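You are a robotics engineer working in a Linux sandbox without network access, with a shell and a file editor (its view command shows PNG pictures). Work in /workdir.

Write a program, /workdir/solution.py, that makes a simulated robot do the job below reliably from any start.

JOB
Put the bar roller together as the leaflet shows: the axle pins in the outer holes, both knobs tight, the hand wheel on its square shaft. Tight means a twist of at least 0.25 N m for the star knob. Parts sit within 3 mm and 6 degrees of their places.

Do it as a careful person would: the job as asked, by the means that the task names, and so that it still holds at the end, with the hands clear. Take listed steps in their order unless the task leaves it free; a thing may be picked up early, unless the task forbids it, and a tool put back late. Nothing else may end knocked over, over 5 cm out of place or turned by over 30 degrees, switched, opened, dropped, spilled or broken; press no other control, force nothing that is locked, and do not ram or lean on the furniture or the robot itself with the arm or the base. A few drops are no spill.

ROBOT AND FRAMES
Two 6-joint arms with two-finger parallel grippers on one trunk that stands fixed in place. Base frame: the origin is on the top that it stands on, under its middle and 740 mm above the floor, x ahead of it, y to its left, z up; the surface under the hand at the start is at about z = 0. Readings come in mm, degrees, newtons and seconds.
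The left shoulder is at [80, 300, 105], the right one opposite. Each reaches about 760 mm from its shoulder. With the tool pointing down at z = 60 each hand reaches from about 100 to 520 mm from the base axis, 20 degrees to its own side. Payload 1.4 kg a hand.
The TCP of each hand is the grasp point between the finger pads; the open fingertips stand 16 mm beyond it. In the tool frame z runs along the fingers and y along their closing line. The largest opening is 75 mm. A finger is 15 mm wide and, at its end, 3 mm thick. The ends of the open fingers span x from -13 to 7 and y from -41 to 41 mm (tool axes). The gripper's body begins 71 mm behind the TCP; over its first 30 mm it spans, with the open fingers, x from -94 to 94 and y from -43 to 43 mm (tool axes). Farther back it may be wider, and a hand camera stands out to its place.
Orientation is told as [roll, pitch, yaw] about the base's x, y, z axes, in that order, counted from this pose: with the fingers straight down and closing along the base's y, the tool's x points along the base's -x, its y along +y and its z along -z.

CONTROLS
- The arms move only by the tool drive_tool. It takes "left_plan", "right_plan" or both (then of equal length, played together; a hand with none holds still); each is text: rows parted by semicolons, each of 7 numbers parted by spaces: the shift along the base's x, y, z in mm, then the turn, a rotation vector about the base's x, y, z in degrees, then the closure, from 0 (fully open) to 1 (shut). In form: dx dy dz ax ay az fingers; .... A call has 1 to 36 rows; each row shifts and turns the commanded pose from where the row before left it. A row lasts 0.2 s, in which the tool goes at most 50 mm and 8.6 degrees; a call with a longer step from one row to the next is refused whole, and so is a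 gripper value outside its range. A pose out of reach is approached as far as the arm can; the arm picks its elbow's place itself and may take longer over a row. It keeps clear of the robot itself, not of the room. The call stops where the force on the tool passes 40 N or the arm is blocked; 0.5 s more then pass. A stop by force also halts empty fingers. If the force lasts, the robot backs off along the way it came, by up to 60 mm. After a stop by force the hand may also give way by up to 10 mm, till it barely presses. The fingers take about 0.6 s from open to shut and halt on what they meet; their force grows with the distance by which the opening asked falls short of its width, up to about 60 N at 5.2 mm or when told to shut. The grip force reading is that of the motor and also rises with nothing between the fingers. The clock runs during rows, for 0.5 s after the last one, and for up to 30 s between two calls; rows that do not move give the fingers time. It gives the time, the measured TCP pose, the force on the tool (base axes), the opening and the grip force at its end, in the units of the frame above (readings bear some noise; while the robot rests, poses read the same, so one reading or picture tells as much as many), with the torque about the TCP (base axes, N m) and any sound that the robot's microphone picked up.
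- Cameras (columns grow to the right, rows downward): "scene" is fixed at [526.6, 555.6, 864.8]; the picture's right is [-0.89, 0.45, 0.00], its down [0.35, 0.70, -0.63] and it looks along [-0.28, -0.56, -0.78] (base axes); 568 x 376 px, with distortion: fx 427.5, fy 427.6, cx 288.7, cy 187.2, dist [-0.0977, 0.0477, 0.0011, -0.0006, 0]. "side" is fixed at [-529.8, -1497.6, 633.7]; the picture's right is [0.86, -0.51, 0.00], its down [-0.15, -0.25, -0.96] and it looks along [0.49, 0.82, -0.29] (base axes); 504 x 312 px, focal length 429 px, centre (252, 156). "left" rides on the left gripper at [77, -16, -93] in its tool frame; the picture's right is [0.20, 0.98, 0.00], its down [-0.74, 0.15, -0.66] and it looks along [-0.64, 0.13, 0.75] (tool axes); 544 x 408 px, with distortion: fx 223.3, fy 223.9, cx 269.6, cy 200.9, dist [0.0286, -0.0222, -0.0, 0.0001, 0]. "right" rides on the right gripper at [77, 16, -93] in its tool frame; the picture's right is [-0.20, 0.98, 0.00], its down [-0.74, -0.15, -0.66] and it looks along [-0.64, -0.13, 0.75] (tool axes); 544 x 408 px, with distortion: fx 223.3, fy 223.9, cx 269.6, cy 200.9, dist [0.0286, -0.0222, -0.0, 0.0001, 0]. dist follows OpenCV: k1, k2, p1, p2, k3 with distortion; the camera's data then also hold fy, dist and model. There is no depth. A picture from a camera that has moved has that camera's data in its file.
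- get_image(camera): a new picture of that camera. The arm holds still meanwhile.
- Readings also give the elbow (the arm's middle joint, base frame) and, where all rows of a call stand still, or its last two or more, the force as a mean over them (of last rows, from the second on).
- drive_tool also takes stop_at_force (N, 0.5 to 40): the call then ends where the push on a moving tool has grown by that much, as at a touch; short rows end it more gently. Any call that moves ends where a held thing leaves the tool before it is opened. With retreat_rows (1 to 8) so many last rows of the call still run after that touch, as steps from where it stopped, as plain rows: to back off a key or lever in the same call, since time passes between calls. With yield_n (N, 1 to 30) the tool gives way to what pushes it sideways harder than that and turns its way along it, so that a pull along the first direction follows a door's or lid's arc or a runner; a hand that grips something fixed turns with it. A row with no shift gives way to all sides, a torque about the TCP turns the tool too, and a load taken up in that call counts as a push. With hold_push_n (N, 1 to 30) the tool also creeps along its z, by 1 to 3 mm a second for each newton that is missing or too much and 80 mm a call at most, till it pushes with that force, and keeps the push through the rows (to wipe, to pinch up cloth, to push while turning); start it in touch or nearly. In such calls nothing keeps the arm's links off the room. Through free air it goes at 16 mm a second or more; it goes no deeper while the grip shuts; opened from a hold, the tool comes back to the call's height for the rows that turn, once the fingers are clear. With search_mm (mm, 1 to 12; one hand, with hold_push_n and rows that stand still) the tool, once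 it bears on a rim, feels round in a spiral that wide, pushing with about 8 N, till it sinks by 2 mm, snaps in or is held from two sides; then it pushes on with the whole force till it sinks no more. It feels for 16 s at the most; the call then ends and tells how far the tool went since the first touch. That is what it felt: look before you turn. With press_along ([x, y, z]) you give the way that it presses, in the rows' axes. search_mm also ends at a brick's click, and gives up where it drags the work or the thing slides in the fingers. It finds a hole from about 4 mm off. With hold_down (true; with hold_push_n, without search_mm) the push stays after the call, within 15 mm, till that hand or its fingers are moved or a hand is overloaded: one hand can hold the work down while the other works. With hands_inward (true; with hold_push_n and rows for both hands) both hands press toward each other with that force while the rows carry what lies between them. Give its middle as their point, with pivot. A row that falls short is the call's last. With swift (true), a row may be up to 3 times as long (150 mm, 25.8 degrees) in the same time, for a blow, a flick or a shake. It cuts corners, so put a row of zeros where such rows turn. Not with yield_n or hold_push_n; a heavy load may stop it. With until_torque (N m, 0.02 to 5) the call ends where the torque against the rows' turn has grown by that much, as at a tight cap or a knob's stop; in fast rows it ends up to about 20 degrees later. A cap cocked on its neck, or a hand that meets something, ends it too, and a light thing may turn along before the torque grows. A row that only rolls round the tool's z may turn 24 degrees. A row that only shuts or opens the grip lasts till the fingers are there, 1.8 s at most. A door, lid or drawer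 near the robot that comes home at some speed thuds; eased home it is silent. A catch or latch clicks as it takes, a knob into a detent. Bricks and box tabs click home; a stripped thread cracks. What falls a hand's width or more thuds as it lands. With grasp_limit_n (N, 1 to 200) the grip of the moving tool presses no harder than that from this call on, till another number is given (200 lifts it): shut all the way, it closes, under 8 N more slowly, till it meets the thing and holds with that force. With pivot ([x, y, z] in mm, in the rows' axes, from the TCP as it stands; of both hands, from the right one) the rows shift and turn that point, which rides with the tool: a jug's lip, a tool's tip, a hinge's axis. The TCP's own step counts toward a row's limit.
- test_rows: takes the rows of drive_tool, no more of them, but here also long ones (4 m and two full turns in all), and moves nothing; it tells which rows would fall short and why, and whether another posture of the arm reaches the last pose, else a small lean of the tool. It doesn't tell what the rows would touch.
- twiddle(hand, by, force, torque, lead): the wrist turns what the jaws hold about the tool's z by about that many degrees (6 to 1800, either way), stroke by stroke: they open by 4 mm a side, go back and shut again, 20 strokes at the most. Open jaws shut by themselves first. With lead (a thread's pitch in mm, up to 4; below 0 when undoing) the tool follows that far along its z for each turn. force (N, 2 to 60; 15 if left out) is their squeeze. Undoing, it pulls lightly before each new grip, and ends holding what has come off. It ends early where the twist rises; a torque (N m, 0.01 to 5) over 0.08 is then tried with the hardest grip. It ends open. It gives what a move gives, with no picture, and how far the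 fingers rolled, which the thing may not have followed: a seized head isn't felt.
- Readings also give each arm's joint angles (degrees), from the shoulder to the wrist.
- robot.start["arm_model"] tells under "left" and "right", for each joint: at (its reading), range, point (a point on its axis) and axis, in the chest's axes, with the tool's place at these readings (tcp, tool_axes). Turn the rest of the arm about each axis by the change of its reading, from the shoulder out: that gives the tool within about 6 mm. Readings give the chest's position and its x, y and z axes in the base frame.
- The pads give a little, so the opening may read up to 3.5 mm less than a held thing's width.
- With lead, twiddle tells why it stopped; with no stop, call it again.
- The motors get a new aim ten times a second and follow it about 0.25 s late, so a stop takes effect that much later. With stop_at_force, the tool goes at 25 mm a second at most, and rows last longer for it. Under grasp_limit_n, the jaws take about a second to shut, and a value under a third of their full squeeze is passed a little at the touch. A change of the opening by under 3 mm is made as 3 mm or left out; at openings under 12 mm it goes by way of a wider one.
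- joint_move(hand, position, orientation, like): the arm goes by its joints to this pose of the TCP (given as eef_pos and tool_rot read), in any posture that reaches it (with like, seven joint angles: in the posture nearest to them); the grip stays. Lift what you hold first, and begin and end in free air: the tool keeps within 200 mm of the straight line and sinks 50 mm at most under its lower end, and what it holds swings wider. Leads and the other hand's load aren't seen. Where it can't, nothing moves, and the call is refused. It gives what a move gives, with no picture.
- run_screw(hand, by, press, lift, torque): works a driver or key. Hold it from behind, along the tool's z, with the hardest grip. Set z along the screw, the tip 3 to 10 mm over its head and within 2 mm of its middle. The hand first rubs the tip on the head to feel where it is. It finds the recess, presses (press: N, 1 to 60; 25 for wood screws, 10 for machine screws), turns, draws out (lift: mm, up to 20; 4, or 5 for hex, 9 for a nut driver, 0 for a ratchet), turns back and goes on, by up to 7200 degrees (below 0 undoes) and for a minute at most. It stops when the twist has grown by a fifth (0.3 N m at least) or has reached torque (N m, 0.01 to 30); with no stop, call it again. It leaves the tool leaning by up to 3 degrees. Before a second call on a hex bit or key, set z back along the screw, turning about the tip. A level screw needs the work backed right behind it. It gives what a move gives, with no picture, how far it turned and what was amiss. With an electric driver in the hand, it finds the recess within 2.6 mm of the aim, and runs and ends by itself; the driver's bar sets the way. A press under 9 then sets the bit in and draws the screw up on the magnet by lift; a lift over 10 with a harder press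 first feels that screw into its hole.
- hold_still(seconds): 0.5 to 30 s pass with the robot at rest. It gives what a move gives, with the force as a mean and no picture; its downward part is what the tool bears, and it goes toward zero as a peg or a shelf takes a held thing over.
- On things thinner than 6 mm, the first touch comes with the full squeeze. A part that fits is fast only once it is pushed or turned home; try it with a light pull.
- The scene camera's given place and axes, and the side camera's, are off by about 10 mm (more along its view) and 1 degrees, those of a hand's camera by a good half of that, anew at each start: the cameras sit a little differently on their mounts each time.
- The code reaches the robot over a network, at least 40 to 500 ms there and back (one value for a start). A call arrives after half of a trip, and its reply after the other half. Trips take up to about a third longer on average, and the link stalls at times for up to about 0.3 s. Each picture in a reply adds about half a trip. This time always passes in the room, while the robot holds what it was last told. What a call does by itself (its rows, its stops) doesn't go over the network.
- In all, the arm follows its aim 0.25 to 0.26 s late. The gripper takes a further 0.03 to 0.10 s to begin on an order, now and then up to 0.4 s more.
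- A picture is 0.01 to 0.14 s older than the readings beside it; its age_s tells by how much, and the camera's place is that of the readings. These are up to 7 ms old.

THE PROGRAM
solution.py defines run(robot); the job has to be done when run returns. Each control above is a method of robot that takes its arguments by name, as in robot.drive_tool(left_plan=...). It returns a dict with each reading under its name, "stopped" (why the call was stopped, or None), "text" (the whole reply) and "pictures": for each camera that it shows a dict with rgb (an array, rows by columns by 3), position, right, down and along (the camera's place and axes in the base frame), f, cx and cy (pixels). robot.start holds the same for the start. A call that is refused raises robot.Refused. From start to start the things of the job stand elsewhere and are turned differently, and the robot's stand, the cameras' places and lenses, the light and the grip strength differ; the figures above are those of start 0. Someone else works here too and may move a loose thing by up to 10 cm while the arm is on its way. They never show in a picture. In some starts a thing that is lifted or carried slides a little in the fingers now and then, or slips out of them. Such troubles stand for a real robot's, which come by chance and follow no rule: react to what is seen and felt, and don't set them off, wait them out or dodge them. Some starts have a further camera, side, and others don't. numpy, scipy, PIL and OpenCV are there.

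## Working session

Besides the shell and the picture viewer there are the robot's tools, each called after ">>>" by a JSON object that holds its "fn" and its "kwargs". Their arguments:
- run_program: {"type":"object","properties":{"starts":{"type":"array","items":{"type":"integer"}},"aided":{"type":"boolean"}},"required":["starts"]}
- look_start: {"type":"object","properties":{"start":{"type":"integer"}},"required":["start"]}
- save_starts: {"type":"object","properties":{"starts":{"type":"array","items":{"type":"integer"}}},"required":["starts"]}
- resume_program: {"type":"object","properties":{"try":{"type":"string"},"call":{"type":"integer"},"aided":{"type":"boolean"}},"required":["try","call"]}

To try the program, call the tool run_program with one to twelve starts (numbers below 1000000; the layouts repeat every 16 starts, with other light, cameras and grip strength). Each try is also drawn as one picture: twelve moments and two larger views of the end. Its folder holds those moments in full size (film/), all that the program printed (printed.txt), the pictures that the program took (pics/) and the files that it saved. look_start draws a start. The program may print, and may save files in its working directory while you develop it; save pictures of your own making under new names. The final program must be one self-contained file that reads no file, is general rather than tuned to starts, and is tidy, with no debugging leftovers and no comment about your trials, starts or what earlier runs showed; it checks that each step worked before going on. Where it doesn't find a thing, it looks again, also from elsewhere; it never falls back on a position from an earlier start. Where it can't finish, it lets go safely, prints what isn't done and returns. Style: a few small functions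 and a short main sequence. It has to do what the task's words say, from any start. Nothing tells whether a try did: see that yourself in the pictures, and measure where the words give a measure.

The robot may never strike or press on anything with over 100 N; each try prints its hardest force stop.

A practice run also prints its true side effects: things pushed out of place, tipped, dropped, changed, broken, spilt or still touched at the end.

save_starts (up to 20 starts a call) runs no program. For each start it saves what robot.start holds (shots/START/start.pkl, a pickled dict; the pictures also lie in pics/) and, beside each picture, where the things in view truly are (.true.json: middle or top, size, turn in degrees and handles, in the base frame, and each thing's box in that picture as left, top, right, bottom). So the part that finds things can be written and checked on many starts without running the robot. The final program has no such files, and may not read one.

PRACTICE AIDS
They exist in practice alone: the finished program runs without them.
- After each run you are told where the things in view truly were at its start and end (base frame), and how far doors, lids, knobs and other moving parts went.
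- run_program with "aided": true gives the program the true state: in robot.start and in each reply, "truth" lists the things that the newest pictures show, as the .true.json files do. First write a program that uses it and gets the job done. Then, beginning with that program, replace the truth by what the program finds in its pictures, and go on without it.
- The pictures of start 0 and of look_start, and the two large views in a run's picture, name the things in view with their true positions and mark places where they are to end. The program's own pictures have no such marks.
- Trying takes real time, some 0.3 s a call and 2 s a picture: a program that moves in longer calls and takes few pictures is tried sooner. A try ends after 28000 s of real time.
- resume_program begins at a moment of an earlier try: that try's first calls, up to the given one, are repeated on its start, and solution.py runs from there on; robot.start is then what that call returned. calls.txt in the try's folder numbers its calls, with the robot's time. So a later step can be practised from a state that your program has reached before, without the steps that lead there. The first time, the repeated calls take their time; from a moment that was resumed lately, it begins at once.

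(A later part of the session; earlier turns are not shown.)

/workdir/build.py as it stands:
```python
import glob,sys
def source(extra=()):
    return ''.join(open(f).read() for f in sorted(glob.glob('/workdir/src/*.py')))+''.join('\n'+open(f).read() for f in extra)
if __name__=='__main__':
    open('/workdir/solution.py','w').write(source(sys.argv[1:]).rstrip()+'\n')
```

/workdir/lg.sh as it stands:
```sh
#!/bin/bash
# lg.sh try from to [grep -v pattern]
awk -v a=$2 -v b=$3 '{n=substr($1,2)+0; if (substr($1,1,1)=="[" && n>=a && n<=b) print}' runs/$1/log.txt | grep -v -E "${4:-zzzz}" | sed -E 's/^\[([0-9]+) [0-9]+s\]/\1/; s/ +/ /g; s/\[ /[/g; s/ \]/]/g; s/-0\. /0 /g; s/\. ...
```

```bash
cd /workdir && ./lg.sh 043_start72 301 315 | cut -c1-200 | grep -v 'base ok'; ./lg.sh 043_start72 371 386 | cut -c1-200 | grep -v 'base ok'; cat src/z_main.py; sed -n 175,330p src/i_work.py
```

```text
301 plan pin left 2.2 tilt 90 RELAY [204 100 6 -127.3 0 127.3]
301 grip left 75 -> 75.0 0.1
302 travel left [44.1 24 90.7 56.7 94.1 27.9] [315.9 39.6 57.]
303 pin ok 0.88/0.3/22 [327 71.2 6 80.4 61.4 -80.4] 
304 glide [0.1 -0.1 0.3] [-0.1 -0.2 0.1] F [-1.0, 1.3, 0.7] L
305 pin ok 0.88/0.8/22 [326.9 71.2 6 80.5 61.3 -80.5] 
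306 glide [-1.3 0.2 1.1] [0.2 0.2 0.1] F [-0.3, -1.7, 2.6] L
307 glide [-1 1 -1.4] [-0.4 0.3 -0.1] F [-2.0, 1.8, 0.2] L
308 glide [0.7 -1.5 0.7] [0.2 -0.1 -0.1] F [1.6, -1.8, -1.9] L
309 glide [0.6 -0.4 0.1] [-0.1 -0.2 0.1] F [4.9, -4.0, -0.5] L
310 pin ok 0.91/0.6/18 [326.9 71.1 6 80.4 61.4 -80.3] 
311 grip left 0 -> 67.0 56.2
312 pin ok 0.96/0.3/18 H[5.3 34 12 -63.5 76.8 76.1] B[13.1 249.6 5.4 79.7 61.8 -79.8] 
313 !! drive_tool ['stopped in row 5 (left hand): the held thing left the tool; the commanded pose is now the measured one']
313 PRINT the pin slipped out of the fingers
313 STEP TROUBLE
314 glide [0.1 0.4 -1.8] [-0.1 0.2 -0.] F [0.2, 0.5, -2.9] 
315 travel left [0 -30 110 80 90 0.] [222.1 301.3 194.]
371 plan pin right 3.4 tilt 90 RELAY [170 54 6 69.3 69.3 -69.3]
371 grip right 75 -> 75.0 0.2
372 travel right [51.6 35.5 72.3 66.4 99.4 62.7] [313.3 35.8 58.3]
373 pin ok 0.90/0.5/21 [323.3 72.3 6 80.2 61.5 -80.2] 
374 glide [-1.1 0.1 1.1] [-0.2 0.4 0.4] F [-6.0, -8.5, -1.8] L
375 pin ok 0.89/0.4/20 [323.2 72.4 6 80.2 61.5 -80.2] 
376 glide [-0.4 -0.3 1.3] [-0.1 -0.1 0.1] F [1.0, 0.4, 1.9] L
377 pin ok 0.92/1.0/13 [323.3 72.3 6 80.2 61.5 -80.2] 
378 glide [-0.5 -0.8 0.1] [0.2 0.2 -0.] F [-3.2, -4.1, 0.3] L
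379 glide [-0.6 -0.5 0.6] [0.2 0 -0.1] F [4.0, 4.3, 2.1] L
380 grip right 0 -> 67.0 55.8
381 pin ok 0.85/0.7/9 H[4.4 34 10.3 -64.4 76.4 76.8] B[10.1 251.3 5.9 80.1 61.6 -80.] 
382 glide [0 -1 -5.7] [0.6 0.2 -0.1] F [-1.3, -0.4, -2.7] L
383 pin ok 0.58/1.5/12 H[3.6 34.5 11 -65 76.1 76.9] B[10.7 251 36.1 80 61.2 -80.5] 
384 travel right [68.8 15.9 100.6 57.7 99.4 63.2] [171.2 17.6 57.3]
385 pin ok 0.85/1.5/31 H[3.5 34.2 10.5 -64.8 76.1 76.8] B[-145 230.1 46.2 68.5 69.6 -68.6] 
386 glide [-0.1 -1.2 -0.8] [0.1 0 -0.2] F [-0.6, -0.1, 1.6] L


def let_go(bench):
    """Leaves the hands empty and clear; with no way to a free spot, sets a held part down where it is."""
    with suppress(Trouble):
        return stand_down(bench)
    for arm in bench.arms:
        if arm.load:
            with suppress(Trouble):
                arm.glide(shift(z=-arm.load.pose()[2, 3]) @ arm.pose(), learn=False, stop_at_force=15)
            arm.load = None
            arm.grip(arm.opening + RELEASE)
        with suppress(Trouble):
            arm.back_off()


def run(robot):
    bench, to_do = Bench(robot), list(STEPS)
    try:
        persist(bench, make_way)
        while to_do:
            persist(bench, install, *to_do[0])
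            to_do.pop(0)
        print("The bar roller is put together.")
    except Trouble as trouble:
        print(f"Giving up, as {trouble}. Not done:", ", ".join(kind for kind, _ in to_do))
        let_go(bench)
    foot = lambda: carry(inv(arm.pose()), part.pose()[:3, 3])
    aside, misses = np.eye(4), 0
    travel(bench, arm, arm.joints(tool(rise_over(part, seat, inv(arm.hold), stroke))))
    for rise in (10, 3, 3):
        look(bench, arm, part)
        arm.settle(tool(stroke + rise), foot())
    while height() > 1:
        before = height()
        arm.glide(tool(max(before - 7, -4)), speed=3, learn=False)
        look(bench, arm, part)
        if before - height() < 1.5:
            if height() < slack:
                break
            misses += 1
            if misses > 16:
                raise Trouble(f"the {part.kind} does not go in")
            aside = new_aim(part, misses)
            rise = height() + 4
            arm.glide(tool(rise), learn=False)
            look(bench, arm, part)
            arm.settle(tool(rise), foot())


def knob_pose(bench, knob, seat, angle, rise=0):
    """The seat's pose at the knob's present height, turned clockwise by so many degrees."""
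    return bench.base.pose() @ seat @ shift(z=height_over(bench, knob, seat) + rise) @ turn(2, -rad(angle))


def start_thread(bench, arm, seat, stroke):
    """Sets the held knob on its stud and turns it until a light pull no longer lifts it."""
    knob = arm.load
    for _ in range(4):
        set_in(bench, arm, seat, stroke, stroke + 2.5)
        arm.glide(knob_pose(bench, knob, seat, SWEEP, -2) @ inv(arm.hold), learn=False)
        before = height_over(bench, knob, seat)
        arm.glide(knob_pose(bench, knob, seat, SWEEP, 7) @ inv(arm.hold), learn=False)
        if height_over(bench, knob, seat) - before < 3:
            return seat @ shift(z=before)
    raise Trouble("the knob does not catch its thread")


def tighten(bench, knob, seats):
    """Turns a knob down stroke by stroke, until the twist holds it still on the cover."""
    plan = first_permitted(ways(knob, picks(rooms_of(bench, knob), knob, knob.pose()), seats, JOBS[knob.kind].stroke))
    if not plan:
        out_of_reach(bench, [knob])
    arm, seat = plan.arm, inv(bench.base.pose()) @ plan.seat
    tool = lambda angle, rise=0: knob_pose(bench, knob, seat, angle, rise) @ plan.grasp
    arm.task = knob
    arm.grip(JOBS[knob.kind].width + SPARE)
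    travel(bench, arm, arm.joints(tool(0, 35)))
    check(bench, arm, knob)
    arm.settle(tool(0, 35), within=2)
    for _ in range(30):
        arm.glide(tool(0), learn=False)
        review(bench, arm, knob)
        arm.settle(tool(0), within=1.2)
        take_hold(arm, knob)
        before, height = arm.pose(), height_over(bench, knob, seat)
        stopped = arm.glide(tool(SWEEP), learn=False, until_torque=TWIST)
        turned = abs(yaw_of(arm.pose() @ inv(before)))
        release(arm, seat @ shift(z=max(height - LEAD * turned, 0)), bench.base, SPARE)
        bench.belief.fade(knob.block, 0, SEATED + spread(0, 0, 0, 0, 0, 15))
        if stopped and turned < rad(15) and height < 3:
            return park(bench, arm)
    raise Trouble("the knob does not get tight")


def put_down(bench, arm, seat, stroke):
    """Sets the held part into a seat on the machine or, with no stroke, on a spot of the table."""
    part, place = arm.load, inv(bench.base.pose()) @ seat
    if not stroke:
        set_in(bench, arm, place, 0, 30)
        release(arm, seat, None)
    else:
        if part.kind == "knob":
            place = start_thread(bench, arm, place, stroke)
        else:
            set_in(bench, arm, place, stroke, 2.5)
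        release(arm, place, bench.base)
    review(bench, arm, part)
    arm.back_off()
    check(bench, arm, part)
    park(bench, arm)


def move(bench, plan):
    pick(bench, plan)
    put_down(bench, plan.arm, plan.seat, plan.stroke)


def look_below(bench, arm, part):
    """Looks whether a part that was lost over the machine has sunk straight down on it."""
    last, loose = inv(bench.base.pose()) @ part.pose(), spread(2, 2, 1.5, 2, 2, 4)
    if bench.base.shape.holds(last[:3, 3] * [1, 1, 0] + 5 * Z, 0):
        view, upright = arm.look(), shift(*last[:2, 3]) @ turn(2, yaw_of(last))
        poses = [shift(z=z) @ upright for z in np.arange(JOBS[part.kind].height, max(last[2, 3], 95) + 6, 3)]
        scores = [evidence(bench, view, part, pose, loose, bench.base) for pose in poses]
        part.put(poses[np.argmax(scores)], loose, bench.base)
        if max(scores) < 10 or bench.measure(view, part) != SEEN:
            part.lose()


def stand_down(bench):
    """Frees both hands safely and parks the arms."""
    for arm in bench.arms:
        part = arm.load
        if arm.task:
            arm.mishaps.append(arm.goal)
            if not arm.task.known:
                look_below(bench, arm, arm.task)
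        if part and part.home:
            release(arm, inv(bench.base.pose()) @ part.pose(), bench.base, SPARE)
        elif part:
            arm.back_off()
            room, grasp = Room(bench, arm), inv(arm.hold)
            spots = free_spots(room, part, part.kind in ("pin", "drive roller"))
            spots = (spots[:60, None] @ turn(2, rad(JOBS[part.kind].turns))).reshape(-1, 4, 4)
            put_down(bench, arm, spots[strain(room, spots @ grasp, 50, opening_for(part, grasp, RELEASE)).argmin()], 0)
        elif 2 < arm.opening and arm.closure == 1:
            arm.grip(arm.opening + RELEASE)
        park(bench, arm)


# ---------------------------------------------------------------- the job

STEPS = [*(("pin", at) for at in PIN_HOLES), *(("idle roller", at) for at in PIN_HOLES), ("drive roller", DRIVE_HOLE),
         ("cover", (0, 0)), *(("knob", at) for at in (*STUDS, STUDS[0])), ("wheel", DRIVE_HOLE)]


def seats_of(bench, kind, at, yaw=0):
    return bench.base.pose() @ shift(*at, JOBS[kind].height) @ turn(2, yaw + rad(JOBS[kind].turns))


def make_way(bench):
    """Finds the things, and moves aside any knob that the half-built machine would shut in."""
    if not bench.surveys:
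        for arm in bench.arms:
            arm.rebase()
        survey(bench)
    to_come = [(SHAPES[kind], seats_of(bench, kind, at)[0]) for kind, at in STEPS[:6]]
    for knob in bench.all("knob"):
        if knob.known:
            seats = min((seats_of(bench, "knob", at) for at in STUDS), key=lambda s: norm((s[0] - knob.pose())[:3, 3]))
            plan = choose(bench, [knob], seats, to_come)
            if plan and not plan.stroke:
                move(bench, plan)
    return True


def install(bench, kind, at):
    """Does the next move towards having a part in its place; tells whether it is there."""
    job, parts = JOBS[kind], [part for part in bench.all(kind) if part.known]
    for part in parts:
        off = (inv(seats_of(bench, kind, at)[0]) @ part.pose())[:3, 3]
        if part.parent is bench.base and norm(off[:2]) < 3 and off[2] < 3 + job.stroke * (kind == "knob"):
```

```bash
cd /workdir && python3 build.py && wc solution.py && python3 -m pyflakes solution.py; awk 'length>120' solution.py | wc -l; grep -n -i -E 'truth|pickle|open\(|debug|trial|TODO|print\(' solution.py; sed -n 1,330p solution.py
```

```text
 1595  9898 77408 solution.py
0
1566:            print(trouble)
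1592:        print("The bar roller is put together.")
1594:        print(f"Giving up, as {trouble}. Not done:", ", ".join(kind for kind, _ in to_do))
"""Assembles the bar roller: pins, idle rollers, drive roller, cover, knobs, hand wheel.

Lengths are in mm. A pose is a 4x4 matrix; a part's frame has its origin under its foot, z up.
Each arm calibrates itself on the machine's base with its hand camera. Parts are found by
colour, measured by fitting their edges, and measured again in the hand before they are set in.
"""
from collections import defaultdict, namedtuple
from contextlib import suppress
from functools import cache, cached_property
from itertools import product
from operator import itemgetter

import cv2
import numpy as np
from scipy.linalg import block_diag
from scipy.ndimage import gaussian_filter1d
from scipy.spatial import ConvexHull, KDTree
from scipy.spatial.transform import Rotation

inv, norm, rad = np.linalg.inv, np.linalg.norm, np.radians
first = itemgetter(0)
X, _, Z = np.eye(3)
dice = np.random.default_rng(0)


class Trouble(Exception):
    """A step did not work."""


# ---------------------------------------------------------------- poses

def turn(axis, angle):
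    """Pose(s) turned by angle (radians, may be an array) about axis 0, 1 or 2."""
    c, s = np.cos(angle), np.sin(angle)
    out = np.zeros(np.shape(angle) + (4, 4))
    i, j = (axis + 1) % 3, (axis + 2) % 3
    out[..., axis, axis] = out[..., 3, 3] = 1
    out[..., i, i], out[..., i, j], out[..., j, i], out[..., j, j] = c, -s, s, c
    return out


def shift(x=0.0, y=0.0, z=0.0):
    out = np.eye(4)
    out[:3, 3] = x, y, z
    return out


def pose_of(step):
    """Pose from a shift and a rotation vector."""
    out = shift(*step[:3])
    out[:3, :3] = cv2.Rodrigues(np.array(step[3:], float))[0]
    return out


def step_of(pose):
    return np.r_[pose[:3, 3], Rotation.from_matrix(pose[:3, :3]).as_rotvec()]


def steps_along(poses):
    """Shifts and rotation vectors (degrees), in the base's axes, from each pose to the next."""
    turns = Rotation.from_matrix(poses[1:, :3, :3] @ poses[:-1, :3, :3].transpose(0, 2, 1))
    return np.c_[np.diff(poses[:, :3, 3], axis=0), turns.as_rotvec(degrees=True)]


def carry(pose, points):
    """Points under a pose; under several poses, one set of points for each."""
    moved = np.asarray(points, float) @ np.swapaxes(pose[..., :3, :3], -1, -2)
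    return moved + (pose[:3, 3] if pose.ndim == 2 else pose[..., None, :3, 3])


def unit(v):
    return v / (norm(v, axis=-1, keepdims=True) + 1e-12)


def wrap(angle, period=2 * np.pi):
    return (angle + period / 2) % period - period / 2


def yaw_of(pose):
    return np.arctan2(pose[1, 0], pose[0, 0])


def lean_of(pose):
    """Degrees between a pose's z and the vertical."""
    return np.degrees(np.arccos(np.clip(pose[2, 2], -1, 1)))


def spread(*sigmas):
    """Covariance from three deviations in mm and three in degrees."""
    return np.diag(np.r_[sigmas[:3], rad(sigmas[3:])] ** 2)


def slopes(function, at, h=1e-4):
    """Value and Jacobian of a vector function."""
    value = function(at)
    return value, np.array([(function(at + d) - value) / h for d in h * np.eye(len(at))]).T


DOWN = turn(1, np.pi)


class Chain:
    """Closed-form kinematics of one arm, from the robot's own arm model."""

    def __init__(self, start, hand):
        model, used = start["arm_model"][hand], [0, 1, 3, 4, 5, 6]
        q = rad(model["at"])[used]
        point = np.array(model["point"])[used] + [0, 0, start["chest position"][2]]
        axis = np.array(model["axis"])[used]
        tcp = np.array(model["tcp"]) + [0, 0, start["chest position"][2]]
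        self.low, self.high = rad(model["range"])[used].T
        self.sign = np.sign(axis[0, 2])
        self.foot = np.array([*point[0, :2], point[1, 2]])
        self.shoulder = norm(point[1, :2] - point[0, :2])
        self.upper, self.fore = norm(point[2] - point[1]), norm(point[3] - point[2])
        self.bend = np.arccos((point[3] - point[2])[2] / self.fore) - q[1] - q[2]
        self.low[2] = rad(8) - self.bend
        wrist = point[4] + axis[4] * (axis[4] @ (point[5] - point[4]))
        self.neck = norm(wrist - point[3])
        self.tip = DOWN @ shift(*(np.array(model["tool_axes"]) @ (tcp - wrist)))

    def links(self, q):
        """Frames of the upper arm, forearm, wrist and tool for joint angles (..., 6)."""
        q = np.moveaxis(np.asarray(q), -1, 0)
        upper = shift(*self.foot) @ turn(2, self.sign * q[0]) @ shift(self.shoulder) @ turn(1, q[1])
        fore = upper @ shift(z=self.upper) @ turn(1, q[2] + self.bend)
        wrist = fore @ shift(z=self.fore) @ turn(1, q[3] - self.bend - np.pi) @ shift(z=-self.neck)
        tool = wrist @ turn(0, self.sign * (np.pi / 2 - q[4])) @ turn(2, -self.sign * q[5])
        return upper, fore, wrist, tool @ self.tip

    def tool(self, q):
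        return self.links(q)[3]

    def joints(self, tool):
        """Joint angles for tool pose(s); NaN where out of reach."""
        wrist = tool @ inv(self.tip)
        d = wrist[..., :3, 3] - self.foot
        azimuth = np.arctan2(d[..., 1], d[..., 0])
        m = turn(2, -azimuth) @ wrist
        pitch = np.arctan2(m[..., 0, 2], m[..., 2, 2])
        side = -np.arcsin(np.clip(m[..., 1, 2], -1, 1))
        roll = np.arctan2(m[..., 1, 0], m[..., 1, 1])
        r = np.hypot(d[..., 0], d[..., 1]) - self.shoulder + self.neck * np.sin(pitch)
        z = d[..., 2] + self.neck * np.cos(pitch)
        cosine = (r * r + z * z - self.upper ** 2 - self.fore ** 2) / (2 * self.upper * self.fore)
        elbow = np.arccos(np.where(np.abs(cosine) < 1, cosine, np.nan))
        lift = np.arctan2(r, z) - np.arctan2(self.fore * np.sin(elbow), self.upper + self.fore * cosine)
        return np.stack([self.sign * azimuth, lift, elbow - self.bend,
                         wrap(np.pi + pitch - lift - elbow + self.bend),
                         np.pi / 2 - self.sign * side, -self.sign * roll], -1)

    def margin(self, q):
        """Degrees to the nearest joint limit; negative where out of reach."""
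        return np.degrees(np.nan_to_num(np.minimum(q - self.low, self.high - q), nan=-1).min(-1))



# ---------------------------------------------------------------- shapes

RED, YELLOW, BLUE, GREY, WOOD, DARK, WHITE = range(7)
ANY, HOLE = 0, 1


def circle(r, z, n=16, at=(0, 0)):
    a = (np.arange(n) + 0.5) * 2 * np.pi / n
    return np.c_[at[0] + r * np.cos(a), at[1] + r * np.sin(a), np.full(n, z)]


class Shape:
    """Convex solids, for occlusion and clearance, and edge samples, for fitting.

    An edge sample holds a point, its tangent, a radius and a kind. With a radius it stands for
    the outline of a round bar, on the side given by the radius' sign.
    """

    def __init__(self):
        self.solids, self.holes, self.edges = [], [], np.zeros((0, 8))

    def solid(self, corners, colour):
        corners = np.array(corners, float)
        planes = np.unique(ConvexHull(corners).equations.round(5), axis=0)
        self.solids.append((corners, planes, colour))
        return self

    def line(self, corners, radius=0, step=3.0):
        corners = np.array(corners, float)
        for a, b in zip(corners, corners[1:]):
            n = max(1, int(norm(b - a) / step + 0.37))
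            points = a + (np.arange(n)[:, None] + 0.5) / n * (b - a)
            for r in {radius, -radius}:
                self.edges = np.r_[self.edges, np.c_[points, np.tile([*unit(b - a), r, ANY], (n, 1))]]
        return self

    def ring(self, r, z, at=(0, 0), radius=0, kind=ANY):
        points = circle(r, z, max(20, int(2.1 * r + 0.37)), at)
        tangents = unit(np.cross(Z, points - [*at, z]))
        for side in {radius, -radius}:
            self.edges = np.r_[self.edges, np.c_[points, tangents, np.tile([side, kind], (len(points), 1))]]
        return self

    def hole(self, r, z, at=(0, 0)):
        self.holes.append((r, z, at))
        return self.ring(r, z, at, kind=HOLE)

    def bar(self, r, z0, z1, colour, at=(0, 0), rims=(0, 1)):
        for k in rims:
            self.ring(r, (z0, z1)[k], at)
        self.line([[*at, z0], [*at, z1]], radius=r, step=2.0)
        return self.solid(np.r_[circle(r, z0, at=at), circle(r, z1, at=at)], colour)

    def box(self, x0, x1, y0, y1, z0, z1, colour, rims=(0, 1), step=4.0):
        outline = [(x0, y0), (x1, y0), (x1, y1), (x0, y1), (x0, y0)]
        for k in rims:
            self.line([(*p, (z0, z1)[k]) for p in outline], step=step)
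        for p in outline[:4] if 0 in rims else ():
            self.line([(*p, z0), (*p, z1)], step=step)
        return self.solid([(*p, z) for p in outline[:4] for z in (z0, z1)], colour)

    @cached_property
    def skin(self):
        """Points all over the surface, at most about 8 mm apart."""
        points = [corners for corners, _, _ in self.solids]
        for corners, _, _ in self.solids:
            for a, b, c in corners[ConvexHull(corners).simplices]:
                n = int(max(norm(b - a), norm(c - a), norm(c - b)) / 7) + 1
                i, j = np.triu_indices(n + 1)
                points.append(a + np.outer(i, b - c) / n + np.outer(j, c - a) / n)
        points = np.concatenate(points)
        return points[np.unique(np.rint(points / 6), axis=0, return_index=True)[1]]

    def holds(self, points, grow, colour=None):
        """Which points (own frame) lie in a solid (of that colour), grown by so much."""
        return np.any([(points @ p[:, :3].T + p[:, 3]).max(-1) < grow
                       for _, p, c in self.solids if colour in (None, c)], 0)

    def hides(self, points, eye, grow):
        """Which points (own frame) lie behind a solid, grown by so much, as seen from eye."""
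        hidden = np.zeros(len(points), bool)
        for _, planes, _ in self.solids:
            height = points @ planes[:, :3].T + planes[:, 3] - grow
            climb = (eye - points) @ planes[:, :3].T
            t = -height / np.where(np.abs(climb) < 1e-9, 1e-9, climb)
            enter, leave = np.where(climb < 0, t, 0).max(1), np.where(climb < 0, 1, t).min(1)
            hidden |= np.maximum(enter, 0) < np.minimum(leave, 1)
        return hidden

    def outline(self, eye):
        """Points, tangents and kinds of the edge samples that are in sight from eye."""
        points, tangents, r, kind = self.edges[:, :3], self.edges[:, 3:6], self.edges[:, 6:7], self.edges[:, 7]
        across = np.cross(tangents, eye - points)
        ratio = np.clip(np.abs(r) / (norm(across, axis=1, keepdims=True) + 1e-9), 0, 1)
        points = points + r * np.sqrt(1 - ratio ** 2) * unit(across) \
            + np.abs(r) * ratio * unit(np.cross(across, tangents))
        seen = ~self.hides(points, eye, -0.25)
        return points[seen], tangents[seen], kind[seen]


PIN_HOLES, DRIVE_HOLE, STUDS = [(0, 66), (0, -66)], (52, 0), [(56, 76), (56, -76)]


def square(half, z):
    return circle(half * 2 ** 0.5, z, 4)[[0, 1, 2, 3, 0]]


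def base_shape():
    shape = Shape().box(-26.1, 78.1, -96.1, 96.1, 11, 28, BLUE, rims=(1,)).box(-30, 82, -125, 125, 1.2, 11, BLUE)
    for at in (*PIN_HOLES, (0, 40), (0, -40), DRIVE_HOLE):
        shape.hole(6.3, 28, at)
    for at in STUDS:
        shape.bar(8.9, 28, 60, GREY, at).bar(3.9, 60, 74, GREY, at, rims=()).ring(2.9, 75.6, at)
    return shape


def pin_shape():
    shape = Shape().bar(5.95, 2.5, 65.5, GREY, rims=(0,)).ring(4.2, 68).ring(4.2, 0)
    return shape.solid(np.r_[circle(4.2, 0), circle(5.9, 2.5), circle(5.9, 65.5), circle(4.2, 68)], GREY)


def spool(shape, z, colour):
    return shape.bar(21.9, z, z + 6, colour).bar(19.4, z + 8, z + 22, colour).bar(21.9, z + 24, z + 30, colour) \
        .solid(np.r_[circle(19.4, z + 6), circle(19.4, z + 24)], colour)


def drive_shape():
    shape = spool(Shape().bar(5.9, 1.5, 15, GREY, rims=(0,)), 15, YELLOW).bar(7.45, 45, 81, GREY)
    shape.box(-4.8, 4.8, -4.8, 4.8, 81, 98, GREY, rims=(0,), step=1.5).line(square(3.5, 101), step=1.2)
    return shape.solid(np.r_[square(4.8, 98), square(3.5, 101)], GREY)


def cover_shape():
    shape = Shape().box(-18, 72, -94, 94, 0, 8, GREY, rims=(1,)).box(8.4, 21.4, -20.5, 20.5, 8, 29.5, DARK, step=2.5)
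    for at in (*PIN_HOLES, (0, 40), (0, -40)):
        shape.hole(6.75, 8, at)
    return shape.hole(8.25, 8, DRIVE_HOLE).hole(4.7, 8, STUDS[0]).hole(4.7, 8, STUDS[1])


def knob_shape():
    a = rad(np.arange(-24, 337, 6))
    star = (16.95 + 2.2 * np.cos(5 * a))[:, None] * np.c_[np.cos(a), np.sin(a), 0 * a]
    shape = Shape().bar(9.5, 0, 10.4, YELLOW, rims=(0,)).line(star + 22 * Z).line(star + 10.4 * Z)
    for k in range(0, 60, 12):
        shape.solid([p + z * Z for p in (*star[k:k + 9], 0 * Z) for z in (10.4, 22)], RED)
    return shape.solid(np.r_[circle(14.7, 10.4), circle(14.7, 22)], RED)


def wheel_shape():
    shape = Shape().ring(58, 18, radius=6.45).bar(14, 0, 22, YELLOW).line(square(5.4, 22), step=1.5)
    section = circle(1, 0, 8)[:, [0, 2, 1]]
    for k in range(4):
        ends = carry(turn(2, k * np.pi / 2), [(0, 14, 13.2), (0, 52, 17.5)])
        shape.line(ends, radius=4, step=2)
        shape.solid((ends[:, None] + carry(turn(2, k * np.pi / 2), 4 * section)).reshape(-1, 3), YELLOW)
    for k in range(20):
        ends = [carry(turn(2, (k + j) * np.pi / 10), 6.3 * section + [58, 0, 18]) for j in (0, 1)]
        shape.solid(np.concatenate(ends), YELLOW)
    return shape


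def leaflet_shape():
    sheet = [(0, -210, 2), (0, 210, 2), (149, 210, 261), (149, -210, 261)]
    shape = Shape().line(sheet + sheet[:1], step=8)
    for colour, profile in ((WHITE, [(0, 0), (0, 2), (50, 89), (50, 0)]),
                            (GREY, [(50, 0), (50, 89), (149, 261), (193, 0)])):
        shape.solid([(x, y, z) for x, z in profile for y in (-210, 210)], colour)
    return shape


@cache
def gripper_shape(opening):
    """The gripper in the tool frame."""
python3.13: No module named pyflakes
```

```bash
cd /workdir && sed -n 330,720p solution.py
```

```text
    """The gripper in the tool frame."""
    profile = [(14.7, -5.5, 2.45, 2), (7, -12.3, 4.05, 2), (-1, -19, 5.5, 2), (-10, -25, 6.8, 3),
               (-25, -35.4, 12.6, 8), (-42, -52, 19.8, 18), (-58, -100, 29, 38), (-72, -100, 29, 38)]
    shape = Shape().box(-96, 8, -45, 45, -92, -66, DARK, rims=())
    for side in (1, -1):
        inner = side * opening / 2
        levels = [[(5.75, inner + side * thick, z), (far, inner, z), (5.75, inner, z), (far, inner + side * flare, z)]
                  for z, far, thick, flare in profile]
        shape.line([level[0] for level in levels[:6]], step=1.5).line([level[1] for level in levels[:5]], step=1.5)
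        shape.line([levels[0][k] for k in (1, 2, 0)], step=0.7)
        for low, high in zip(levels, levels[1:]):
            shape.solid(low + high, DARK)
    return shape


STAND = Shape().bar(52, 0, 110, GREY).bar(30, 0, 700, GREY, (-10, 0))
STAND.box(24, 96, 200, 400, 0, 60, GREY).box(24, 96, -400, -200, 0, 60, GREY)
POSTS = Shape().bar(10, 28, 76, GREY, STUDS[0]).bar(10, 28, 76, GREY, STUDS[1])
CAMERA = Shape().bar(16, -122, -88, DARK, (80, 18)).box(0, 68, -8, 24, -128, -100, DARK)
SHAPES = {"base": base_shape(), "leaflet": leaflet_shape(), "pin": pin_shape(), "cover": cover_shape(),
          "block": Shape().box(-90, 90, -30, 30, 0, 22, WOOD, rims=(1,)).hole(7, 22, (45, 0)),
          "idle roller": spool(Shape(), 0, GREY).hole(6.4, 30), "drive roller": drive_shape(),
          "knob": knob_shape(), "wheel": wheel_shape()}


# ---------------------------------------------------------------- pictures

class View:
    """One picture with its lens. Poses given to its methods are in the camera's frame.

    A blocker is a shape that may hide things, its pose, and the margin to leave round it.
    """

    def __init__(self, picture):
        self.arm = self.q = self.gripper = None
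        self.rgb = np.asarray(picture["rgb"])
        self.size = np.array(self.rgb.shape[1::-1])
        self.focal = np.array([picture["f"], picture.get("fy", picture["f"])])
        self.middle = np.array([picture["cx"], picture["cy"]])
        self.dist = np.array(picture.get("dist", np.zeros(5)), float)
        self.told = shift(*picture["position"])
        axes = np.array([picture["right"], picture["down"], picture["along"]]).T
        self.told[:3, :3] = Rotation.from_matrix(axes).as_matrix()

    @cached_property
    def light(self):
        return cv2.GaussianBlur((self.rgb.astype(np.float32) / 255) ** 2.2, (0, 0), 0.6)

    @cached_property
    def grain(self):
        """Strength and doubled angle of the edge at each pixel, as a 2-vector."""
        tone = np.log(cv2.GaussianBlur(self.light, (0, 0), 0.8) + 0.01)
        tone = 2.5 * tone - 1.5 * tone.mean(2, keepdims=True)
        gy, gx = np.gradient(tone, axis=(0, 1))
        doubled = np.dstack([(gx * gx - gy * gy).mean(2), (2 * gx * gy).mean(2)])
        return doubled / ((gx * gx + gy * gy).mean(2, keepdims=True) + 0.06 ** 2)

    def tone(self):
        """Log brightness, and the log ratios of red and of blue to green."""
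        r, g, b = np.moveaxis(np.log(cv2.GaussianBlur(self.rgb.astype(np.float32), (0, 0), 1) + 4), 2, 0)
        return np.dstack([(r + g + b) / 3, r - g, b - g])

    @cached_property
    def colours(self):
        """How much (0 to 255) each pixel is of each colour, judged against the table's tone in this camera."""
        bright, red, blue = np.moveaxis(self.tone() - self.arm.table_tone, 2, 0)
        over = lambda value, low, high: np.clip((value - low) / (high - low), 0, 1)
        grey = over(blue - red, 0.1, 0.2) * over(blue - red, 0.75, 0.55)
        dark = over(cv2.morphologyEx(bright, cv2.MORPH_BLACKHAT, np.ones((25, 25))), 0.3, 0.7)
        wood = over(red - blue, 0.05, 0.15) * over(red - blue, 0.55, 0.4)
        white = over(bright + 3 * (blue - red), 0.15, 0.45)
        return np.uint8(255 * np.array([over(red + 0.4 * blue, 0.2, 0.4), over(-blue - red, 0.15, 0.35),
                                        over(blue - red, 0.5, 0.75), grey, wood, dark, white]))

    def shadow(self, blockers):
        """1 where the picture is free of the blockers, else 0."""
        free = np.ones(self.rgb.shape[:2], np.uint8)
        for shape, pose, _ in blockers:
            for corners, _, _ in shape.solids:
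                spots = carry(pose, corners)
                if (spots[:, 2] > 5).sum() > 2:
                    cv2.fillConvexPoly(free, cv2.convexHull(self.pixels(spots[spots[:, 2] > 5]).astype(np.int32)), 0)
        return cv2.erode(free, np.ones((5, 5))).astype(np.float32)

    def pixels(self, points):
        k1, k2, p1, p2, k3 = self.dist
        x, y = np.moveaxis(points[..., :2] / np.maximum(points[..., 2:], 1), -1, 0)
        r2 = np.minimum(x * x + y * y, 3)
        gain = 1 + r2 * (k1 + r2 * (k2 + r2 * k3))
        return np.stack([x * gain + 2 * p1 * x * y + p2 * r2, y * gain + 2 * p2 * x * y + p1 * r2], -1) \
            * self.focal + self.middle

    def inside(self, pixels, border=4):
        return ((pixels > border) & (pixels < self.size - 1 - border)).all(-1)

    def samples(self, shape, pose, blockers):
        """The shape's edge samples in sight: points, pixels, normals, and for holes which side is out."""
        points, tangents, kind = shape.outline(inv(pose)[:3, 3])
        spots = carry(pose, points)
        seen = self.inside(self.pixels(spots)) & (spots[:, 2] > 20)
        for other, place, grow in blockers:
            seen[seen] = ~other.hides(carry(inv(place), spots[seen]), inv(place)[:3, 3], grow)
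        points, tangents, pixels = points[seen], tangents[seen], self.pixels(spots[seen])
        along = unit(self.pixels(carry(pose, points + 0.1 * tangents)) - pixels)
        normals = np.c_[along[:, 1], -along[:, 0]]
        outward = self.pixels(carry(pose, points + 0.1 * np.cross(tangents, Z))) - pixels
        return points, pixels, normals, np.sign((outward * normals).sum(1)) * (kind[seen] == HOLE)

    def steps(self, pixels, normals, outward, reach):
        """Offsets and strengths of the steps in colour met along each normal."""
        s = np.arange(-reach - 3, reach + 3.1, 0.5)
        profile = 0
        for k in (-1, 0, 1):
            grid = (pixels + k * normals[:, ::-1] * [1, -1])[:, None] + s[:, None] * normals[:, None]
            profile = profile + lookup(self.light, grid, cv2.BORDER_REPLICATE) / 3
        slope = gaussian_filter1d(profile, 1.2, axis=1, order=1, mode="nearest")
        chroma = slope - slope.sum(2, keepdims=True) * profile / (profile.sum(2, keepdims=True) + 1e-4)
        step = np.where(outward[:, None], slope.mean(2) * outward[:, None],
                        np.hypot(slope.mean(2), 1.5 * norm(chroma, axis=2)))
        before, top, after = step[:, :-2], step[:, 1:-1], step[:, 2:]
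        peak = (top > before) & (top >= after) & (np.abs(s[1:-1]) <= reach)
        offsets = s[1:-1] + 0.25 * (before - after) / np.minimum(before - 2 * top + after, -1e-9)
        contrast = top / (profile.mean(2)[:, 1:-1] + 0.004) ** 0.6 / np.clip(4 * np.median(profile), 0.16, 1) ** 0.4
        return offsets, np.where(peak, np.clip((contrast - 0.008) / 0.03, 0, 1) + np.clip(contrast, 0, 0.3), 0)

    def rough(self, points, normals, pose, doubt):
        """Of the poses that the doubt allows, the one that lays most samples along edges."""
        points, (nx, ny) = points[::len(points) // 100 + 1], normals[::len(points) // 100 + 1].T
        doubled = np.c_[nx * nx - ny * ny, 2 * nx * ny]
        moves = slopes(lambda d: self.pixels(carry(pose @ pose_of(d), points)).ravel(), np.zeros(6))[1]
        metric, prior = moves.T @ moves / len(points), inv(doubt)
        scatter = np.sqrt(np.trace(metric @ doubt))
        tries, scope = np.zeros((1, 6)), 2 * doubt
        for blur in (6, 4, 3, 2, 1.3):
            if blur > scatter:
                continue
            count = 1000 if len(tries) > 1 else int(np.clip(100 * scatter ** 2 / blur, 500, 8000))
            tries = np.r_[tries, tries[dice.integers(len(tries), size=count)]
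                          + dice.normal(size=(count, 6)) @ np.linalg.cholesky(scope).T]
            turned = points @ Rotation.from_rotvec(tries[:, 3:]).as_matrix().transpose(0, 2, 1)
            grain = lookup(cv2.GaussianBlur(self.grain, (0, 0), blur) * np.hypot(1, blur / 1.5),
                           self.pixels(carry(pose, turned + tries[:, None, :3])))
            score = (grain * doubled).sum(2).mean(1) - 0.006 * ((tries @ prior) * tries).sum(1)
            tries, scope = tries[np.argsort(-score)[:25]], inv(prior + metric / (0.7 * blur) ** 2)
        return pose @ pose_of(tries[0])

    def refine(self, shape, pose, expected, prior, blockers):
        """Draws a shape's edge samples onto the nearest steps in colour, starting from a pose."""
        for reach, widths in ((5, (2.5, 1.8, 1.3, 1)), (3, (1.2, 0.8, 0.6, 0.6))):
            points, pixels, normals, outward = self.samples(shape, pose, blockers)
            if len(points) < 12:
                return None
            offsets, strength = self.steps(pixels, normals, outward, reach)
            across = lambda p: ((self.pixels(carry(p, points)) - pixels) * normals).sum(1)
            jacobian = slopes(lambda d: across(pose @ pose_of(d)), np.zeros(6))[1]
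            for width in np.repeat(widths, 2):
                miss = offsets - across(pose)[:, None]
                pull = strength * np.exp(-0.5 * (miss / width) ** 2)
                weight, miss = np.minimum(pull.max(1), 1), miss[np.arange(len(points)), pull.argmax(1)]
                information = jacobian.T @ (weight[:, None] * jacobian)
                gradient = jacobian.T @ (weight * miss) - prior @ step_of(inv(expected) @ pose)
                pose = pose @ pose_of(np.linalg.solve(information + prior, gradient))
        away = step_of(inv(expected) @ pose)
        surprise = np.sqrt(away @ prior @ away)
        return Fit(pose, information, prior @ away, surprise, weight.mean(), (weight - 0.4).sum() - surprise ** 2 / 4)

    def fit(self, shape, expected, doubt, blockers=()):
        """Fits a shape's edges, given its expected pose and the covariance of that (own frame).

        Returns a Fit, or None if too little of the shape is in sight.
        """
        points, _, normals, _ = self.samples(shape, expected, blockers)
        starts = (expected, self.rough(points, normals, expected, doubt)) if len(points) > 11 else ()
        fits = [self.refine(shape, pose, expected, inv(doubt), blockers) for pose in starts]
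        return max(filter(None, fits), key=lambda fit: fit.evidence, default=None)


# A fitted pose, the picture's information on it and pull away from the expected pose, how many deviations
# lie between the two, the share of edge samples that agree, and how much the picture speaks for the pose.
Fit = namedtuple("Fit", "pose information pull surprise support evidence")


def lookup(image, pixels, border=cv2.BORDER_CONSTANT):
    return cv2.remap(image, np.clip(pixels, -99, 9999).astype(np.float32), None, cv2.INTER_LINEAR, borderMode=border)


# ---------------------------------------------------------------- what is known

FIT_ERROR = spread(0.12, 0.12, 0.12, 0.06, 0.06, 0.06)


class Belief:
    """The arms' errors and the things' poses as one Gaussian, in blocks of six numbers."""

    def __init__(self):
        self.mean, self.cov = np.zeros(0), np.zeros((0, 0))

    def block(self, doubt):
        self.mean, self.cov = np.r_[self.mean, np.zeros(6)], block_diag(self.cov, doubt)
        return slice(len(self.mean) - 6, len(self.mean))

    def fade(self, block, keep, doubt):
        """Keeps only a share of what is known of a block."""
        self.mean[block] *= keep
        self.cov[block] *= keep
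        self.cov[:, block] *= keep
        self.cov[block, block] += (1 - keep ** 2) * doubt

    def doubt(self, pose):
        """Covariance of a pose that is a function of the state, in its own frame."""
        back = inv(pose(self.mean))
        jacobian = slopes(lambda x: step_of(back @ pose(x)), self.mean)[1]
        return jacobian @ self.cov @ jacobian.T + FIT_ERROR

    def learn(self, pose, fit):
        """Takes in a fit of a pose that is a function of the state (iterated Kalman update)."""
        back, state = inv(fit.pose), self.mean
        for _ in range(2):
            miss, jacobian = slopes(lambda x: step_of(back @ pose(x)), state)
            doubt = jacobian @ self.cov @ jacobian.T + FIT_ERROR
            gain = self.cov @ jacobian.T @ inv(np.eye(6) + fit.information @ doubt)
            state = self.mean + gain @ (fit.pull - fit.information @ (miss + jacobian @ (self.mean - state)))
        cov = self.cov - gain @ fit.information @ jacobian @ self.cov
        self.mean, self.cov = state, (cov + cov.T) / 2


class Thing:
    """A thing whose pose is known relative to the table, to another thing or to a hand."""

    def __init__(self, belief, kind):
        self.belief, self.kind, self.shape = belief, kind, SHAPES.get(kind)
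        self.block, self.known, self.home = belief.block(np.zeros((6, 6))), False, False
        self.parent = self.pivot = self.offset = self.doubt = None

    def put(self, pose, doubt, parent=None, pivot=None):
        """Sets the pose anew; the doubt is in the parent's axes, about the pivot or the thing's origin."""
        self.pivot = shift(*(pose[:3, 3] if pivot is None else pivot))
        self.parent, self.offset, self.doubt, self.known = parent, inv(self.pivot) @ pose, doubt, True
        self.belief.fade(self.block, 0, doubt)

    def lose(self):
        """Leaves only the last pose, as a hint."""
        self.put(self.pose(), np.zeros((6, 6)))
        self.known = self.home = False

    def pose(self, state=None):
        state = self.belief.mean if state is None else state
        own = self.pivot @ pose_of(state[self.block]) @ self.offset
        return self.parent.pose(state) @ own if self.parent else own


# ---------------------------------------------------------------- arms

ZEROS = np.eye(6) * rad(1.5) ** 2
PLAY = np.diag(rad([0.12, 0.12, 0.12, 0.15, 0.15, 0.12]) ** 2)
DRAG = rad([0.15, 0.7, 0.5, 0.45, 0.4, 0.25])


class Arm:
    """One arm: its readings, its calibration and its moves."""

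    def __init__(self, robot, belief, hand):
        self.robot, self.belief, self.hand = robot, belief, hand
        self.chain = Chain(robot.start, hand)
        self.error = belief.block(ZEROS)
        self.play = belief.block(PLAY)
        self.foot_error = belief.block(spread(0.1, 0.1, 0.5, 0.25, 0.7, 0.01))
        self.mount_error = belief.block(spread(5, 5, 5, 0.4, 0.4, 0.4))
        self.reply, self.table_tone = robot.start, None
        self.q = self.aim = self.goal = self.played = self.chain.joints(self.told())
        self.sag, self.drag = np.zeros(6), DRAG
        self.closure, self.hover = 0.0, 0.0
        self.task = self.load = self.hold = self.width = None
        self.mishaps, self.answers = [], {}
        self.mount = inv(self.told()) @ View(robot.start["pictures"][hand]).told

    def told(self):
        """The tool's pose as the robot last read it."""
        pose = shift(*self.reply[self.hand + "_eef_pos"])
        pose[:3, :3] = Rotation.from_euler("xyz", self.reply[self.hand + "_tool_rot"], degrees=True).as_matrix()
        return pose @ DOWN

    def pose(self, state=None, q=None):
        """The tool's true pose, now or at the joint readings q."""
        state = self.belief.mean if state is None else state
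        q = self.q if q is None else q
        return self.footing(state) @ self.chain.tool(q + state[self.error] + state[self.play])

    def footing(self, state):
        """How the whole arm is tilted about its foot."""
        return shift(*self.chain.foot) @ pose_of(state[self.foot_error]) @ shift(*-self.chain.foot)

    def lens(self, state=None):
        """The camera's true pose in the tool frame."""
        state = self.belief.mean if state is None else state
        return self.mount @ pose_of(state[self.mount_error])

    def note(self, q):
        """Turns to another posture; the farther it is from the last, the less the old play counts."""
        self.belief.fade(self.play, np.exp(-norm(q - self.played) / rad(25)), PLAY)
        self.played = q

    @property
    def opening(self):
        return self.reply[self.hand + "_opening"]

    def joints(self, tool):
        """The joint readings at which the tool truly has this pose (or these poses)."""
        state = self.belief.mean
        return self.chain.joints(inv(self.footing(state)) @ tool) - state[self.error] - state[self.play]

    def order(self, control, **arguments):
        """Moves the arm by one of the robot's controls, and takes in the readings."""
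        try:
            self.reply = getattr(self.robot, control)(**arguments)
        except self.robot.Refused as refusal:
            raise Trouble(f"the robot refused a move: {refusal}") from None
        self.q = self.chain.joints(self.told())
        self.note(self.q)

    def rows(self, path, speed):
        """Rows that carry the command through these joint angles, at so many mm a row."""
        poses = [self.chain.tool(self.aim)]
        for a, b in zip([self.aim, *path], path):
            fine = steps_along(self.chain.tool(np.linspace(a, b, 11)))
            count = 10 * max(norm(fine[:, :3], axis=1).max() / speed, norm(fine[:, 3:], axis=1).max() / 7.5)
            poses += list(self.chain.tool(np.linspace(a, b, int(count) + 2)[1:]))
        return steps_along(np.array(poses))

    def plan(self, rows):
        return {self.hand + "_plan": ";".join(" ".join(f"{v:.4f}" for v in (*row, self.closure)) for row in rows)}

    def permits(self, tools):
        """Whether the robot, which keeps clear of itself, lets the tool go through these poses with some room."""
        q = self.joints(tools) + rad([0, 0, 1.2, 0, 0, 0])
        rows = steps_along(self.chain.tool(np.r_[np.linspace(self.aim, q[0] - rad([0, 10, 0, 0, 0, 0]), 8), q]))
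        plan = self.plan(rows)
        if str(plan) not in self.answers:
            self.answers[str(plan)] = self.robot.test_rows(**plan)["text"]
        return "would fall short" not in self.answers[str(plan)]

    def drive(self, path, speed=35, rest=0, **options):
        """Sends the command through these joint angles. Tells whether a rising torque ended the move."""
        rows, stopped = np.r_[self.rows(path, speed), np.zeros((rest, 6))], None
        for start in range(0, len(rows), 36):
            self.order("drive_tool", **self.plan(rows[start:start + 36]), **options)
            stopped = self.reply["stopped"] or "out of reach" in self.reply["text"] and "it can go no farther"
            if stopped:
                break
        self.aim = self.q if stopped or norm(path[-1] - self.q) > rad(9) else path[-1]
        if self.load and self.opening < self.width - 5:
            part, self.load, self.sag = self.load, None, np.zeros(6)
            part.lose()
            raise Trouble(f"the {part.kind} slipped out of the fingers")
        if stopped and "torque" not in stopped:
            self.sag, self.hover = np.zeros(6), max(self.hover, self.pose()[2, 3] + 25)
            raise Trouble(f"the {self.hand} arm was stopped: {stopped}")
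        return bool(stopped)

    def rebase(self):
        """In free air: makes sure that the robot's command is where this program takes it to be."""
        pose = self.chain.tool(self.aim)
        angles = Rotation.from_matrix((pose @ DOWN)[:3, :3]).as_euler("xyz", degrees=True)
        self.order("joint_move", hand=self.hand, position=pose[:3, 3].tolist(), orientation=angles.tolist())

    def grip(self, opening):
        before, self.closure = self.closure, float(np.clip(1 - opening / 75, 0, 1))
        if self.closure != before:
            self.drive([self.aim])

    def glide(self, goal, speed=12, learn=True, **options):
        """Moves the tool along a straight line, leading each joint by its sag and its friction."""
        before, here = self.q, self.pose()
        step = step_of(inv(here) @ goal)
        parts = np.linspace(0, 1, int(norm(step[:3]) / 15 + norm(step[3:]) / rad(12)) + 2)
        path = self.joints(np.array([here @ pose_of(part * step) for part in parts]))
        if not np.isfinite(path).all():
            raise Trouble("a pose is out of reach")
        moving, way = np.abs(path[-1] - before) > rad(0.02), np.sign(np.diff(path, axis=0))
        aims = np.where(moving, path[1:] + self.sag + way * self.drag, (self.aim + before + self.sag) / 2)
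        stopped = self.drive(list(np.clip(aims, self.chain.low + 0.005, self.chain.high - 0.005)), speed, **options)
        if learn and not stopped:
            miss = np.clip(path[-1] - self.q, -0.02, 0.02) * moving
            self.sag = np.clip(self.sag + 0.35 * miss, -rad(2), rad(2))
            self.drag = np.clip(self.drag + 0.12 * miss * way[-1], 0.4 * DRAG, 2 * DRAG)
        return stopped

    def back_off(self):
        """Lifts the tool straight to the height from which it came down."""
        rise = self.hover - self.pose()[2, 3]
        while rise > 5 and self.chain.margin(self.joints(shift(z=rise) @ self.pose())) < 0:
```

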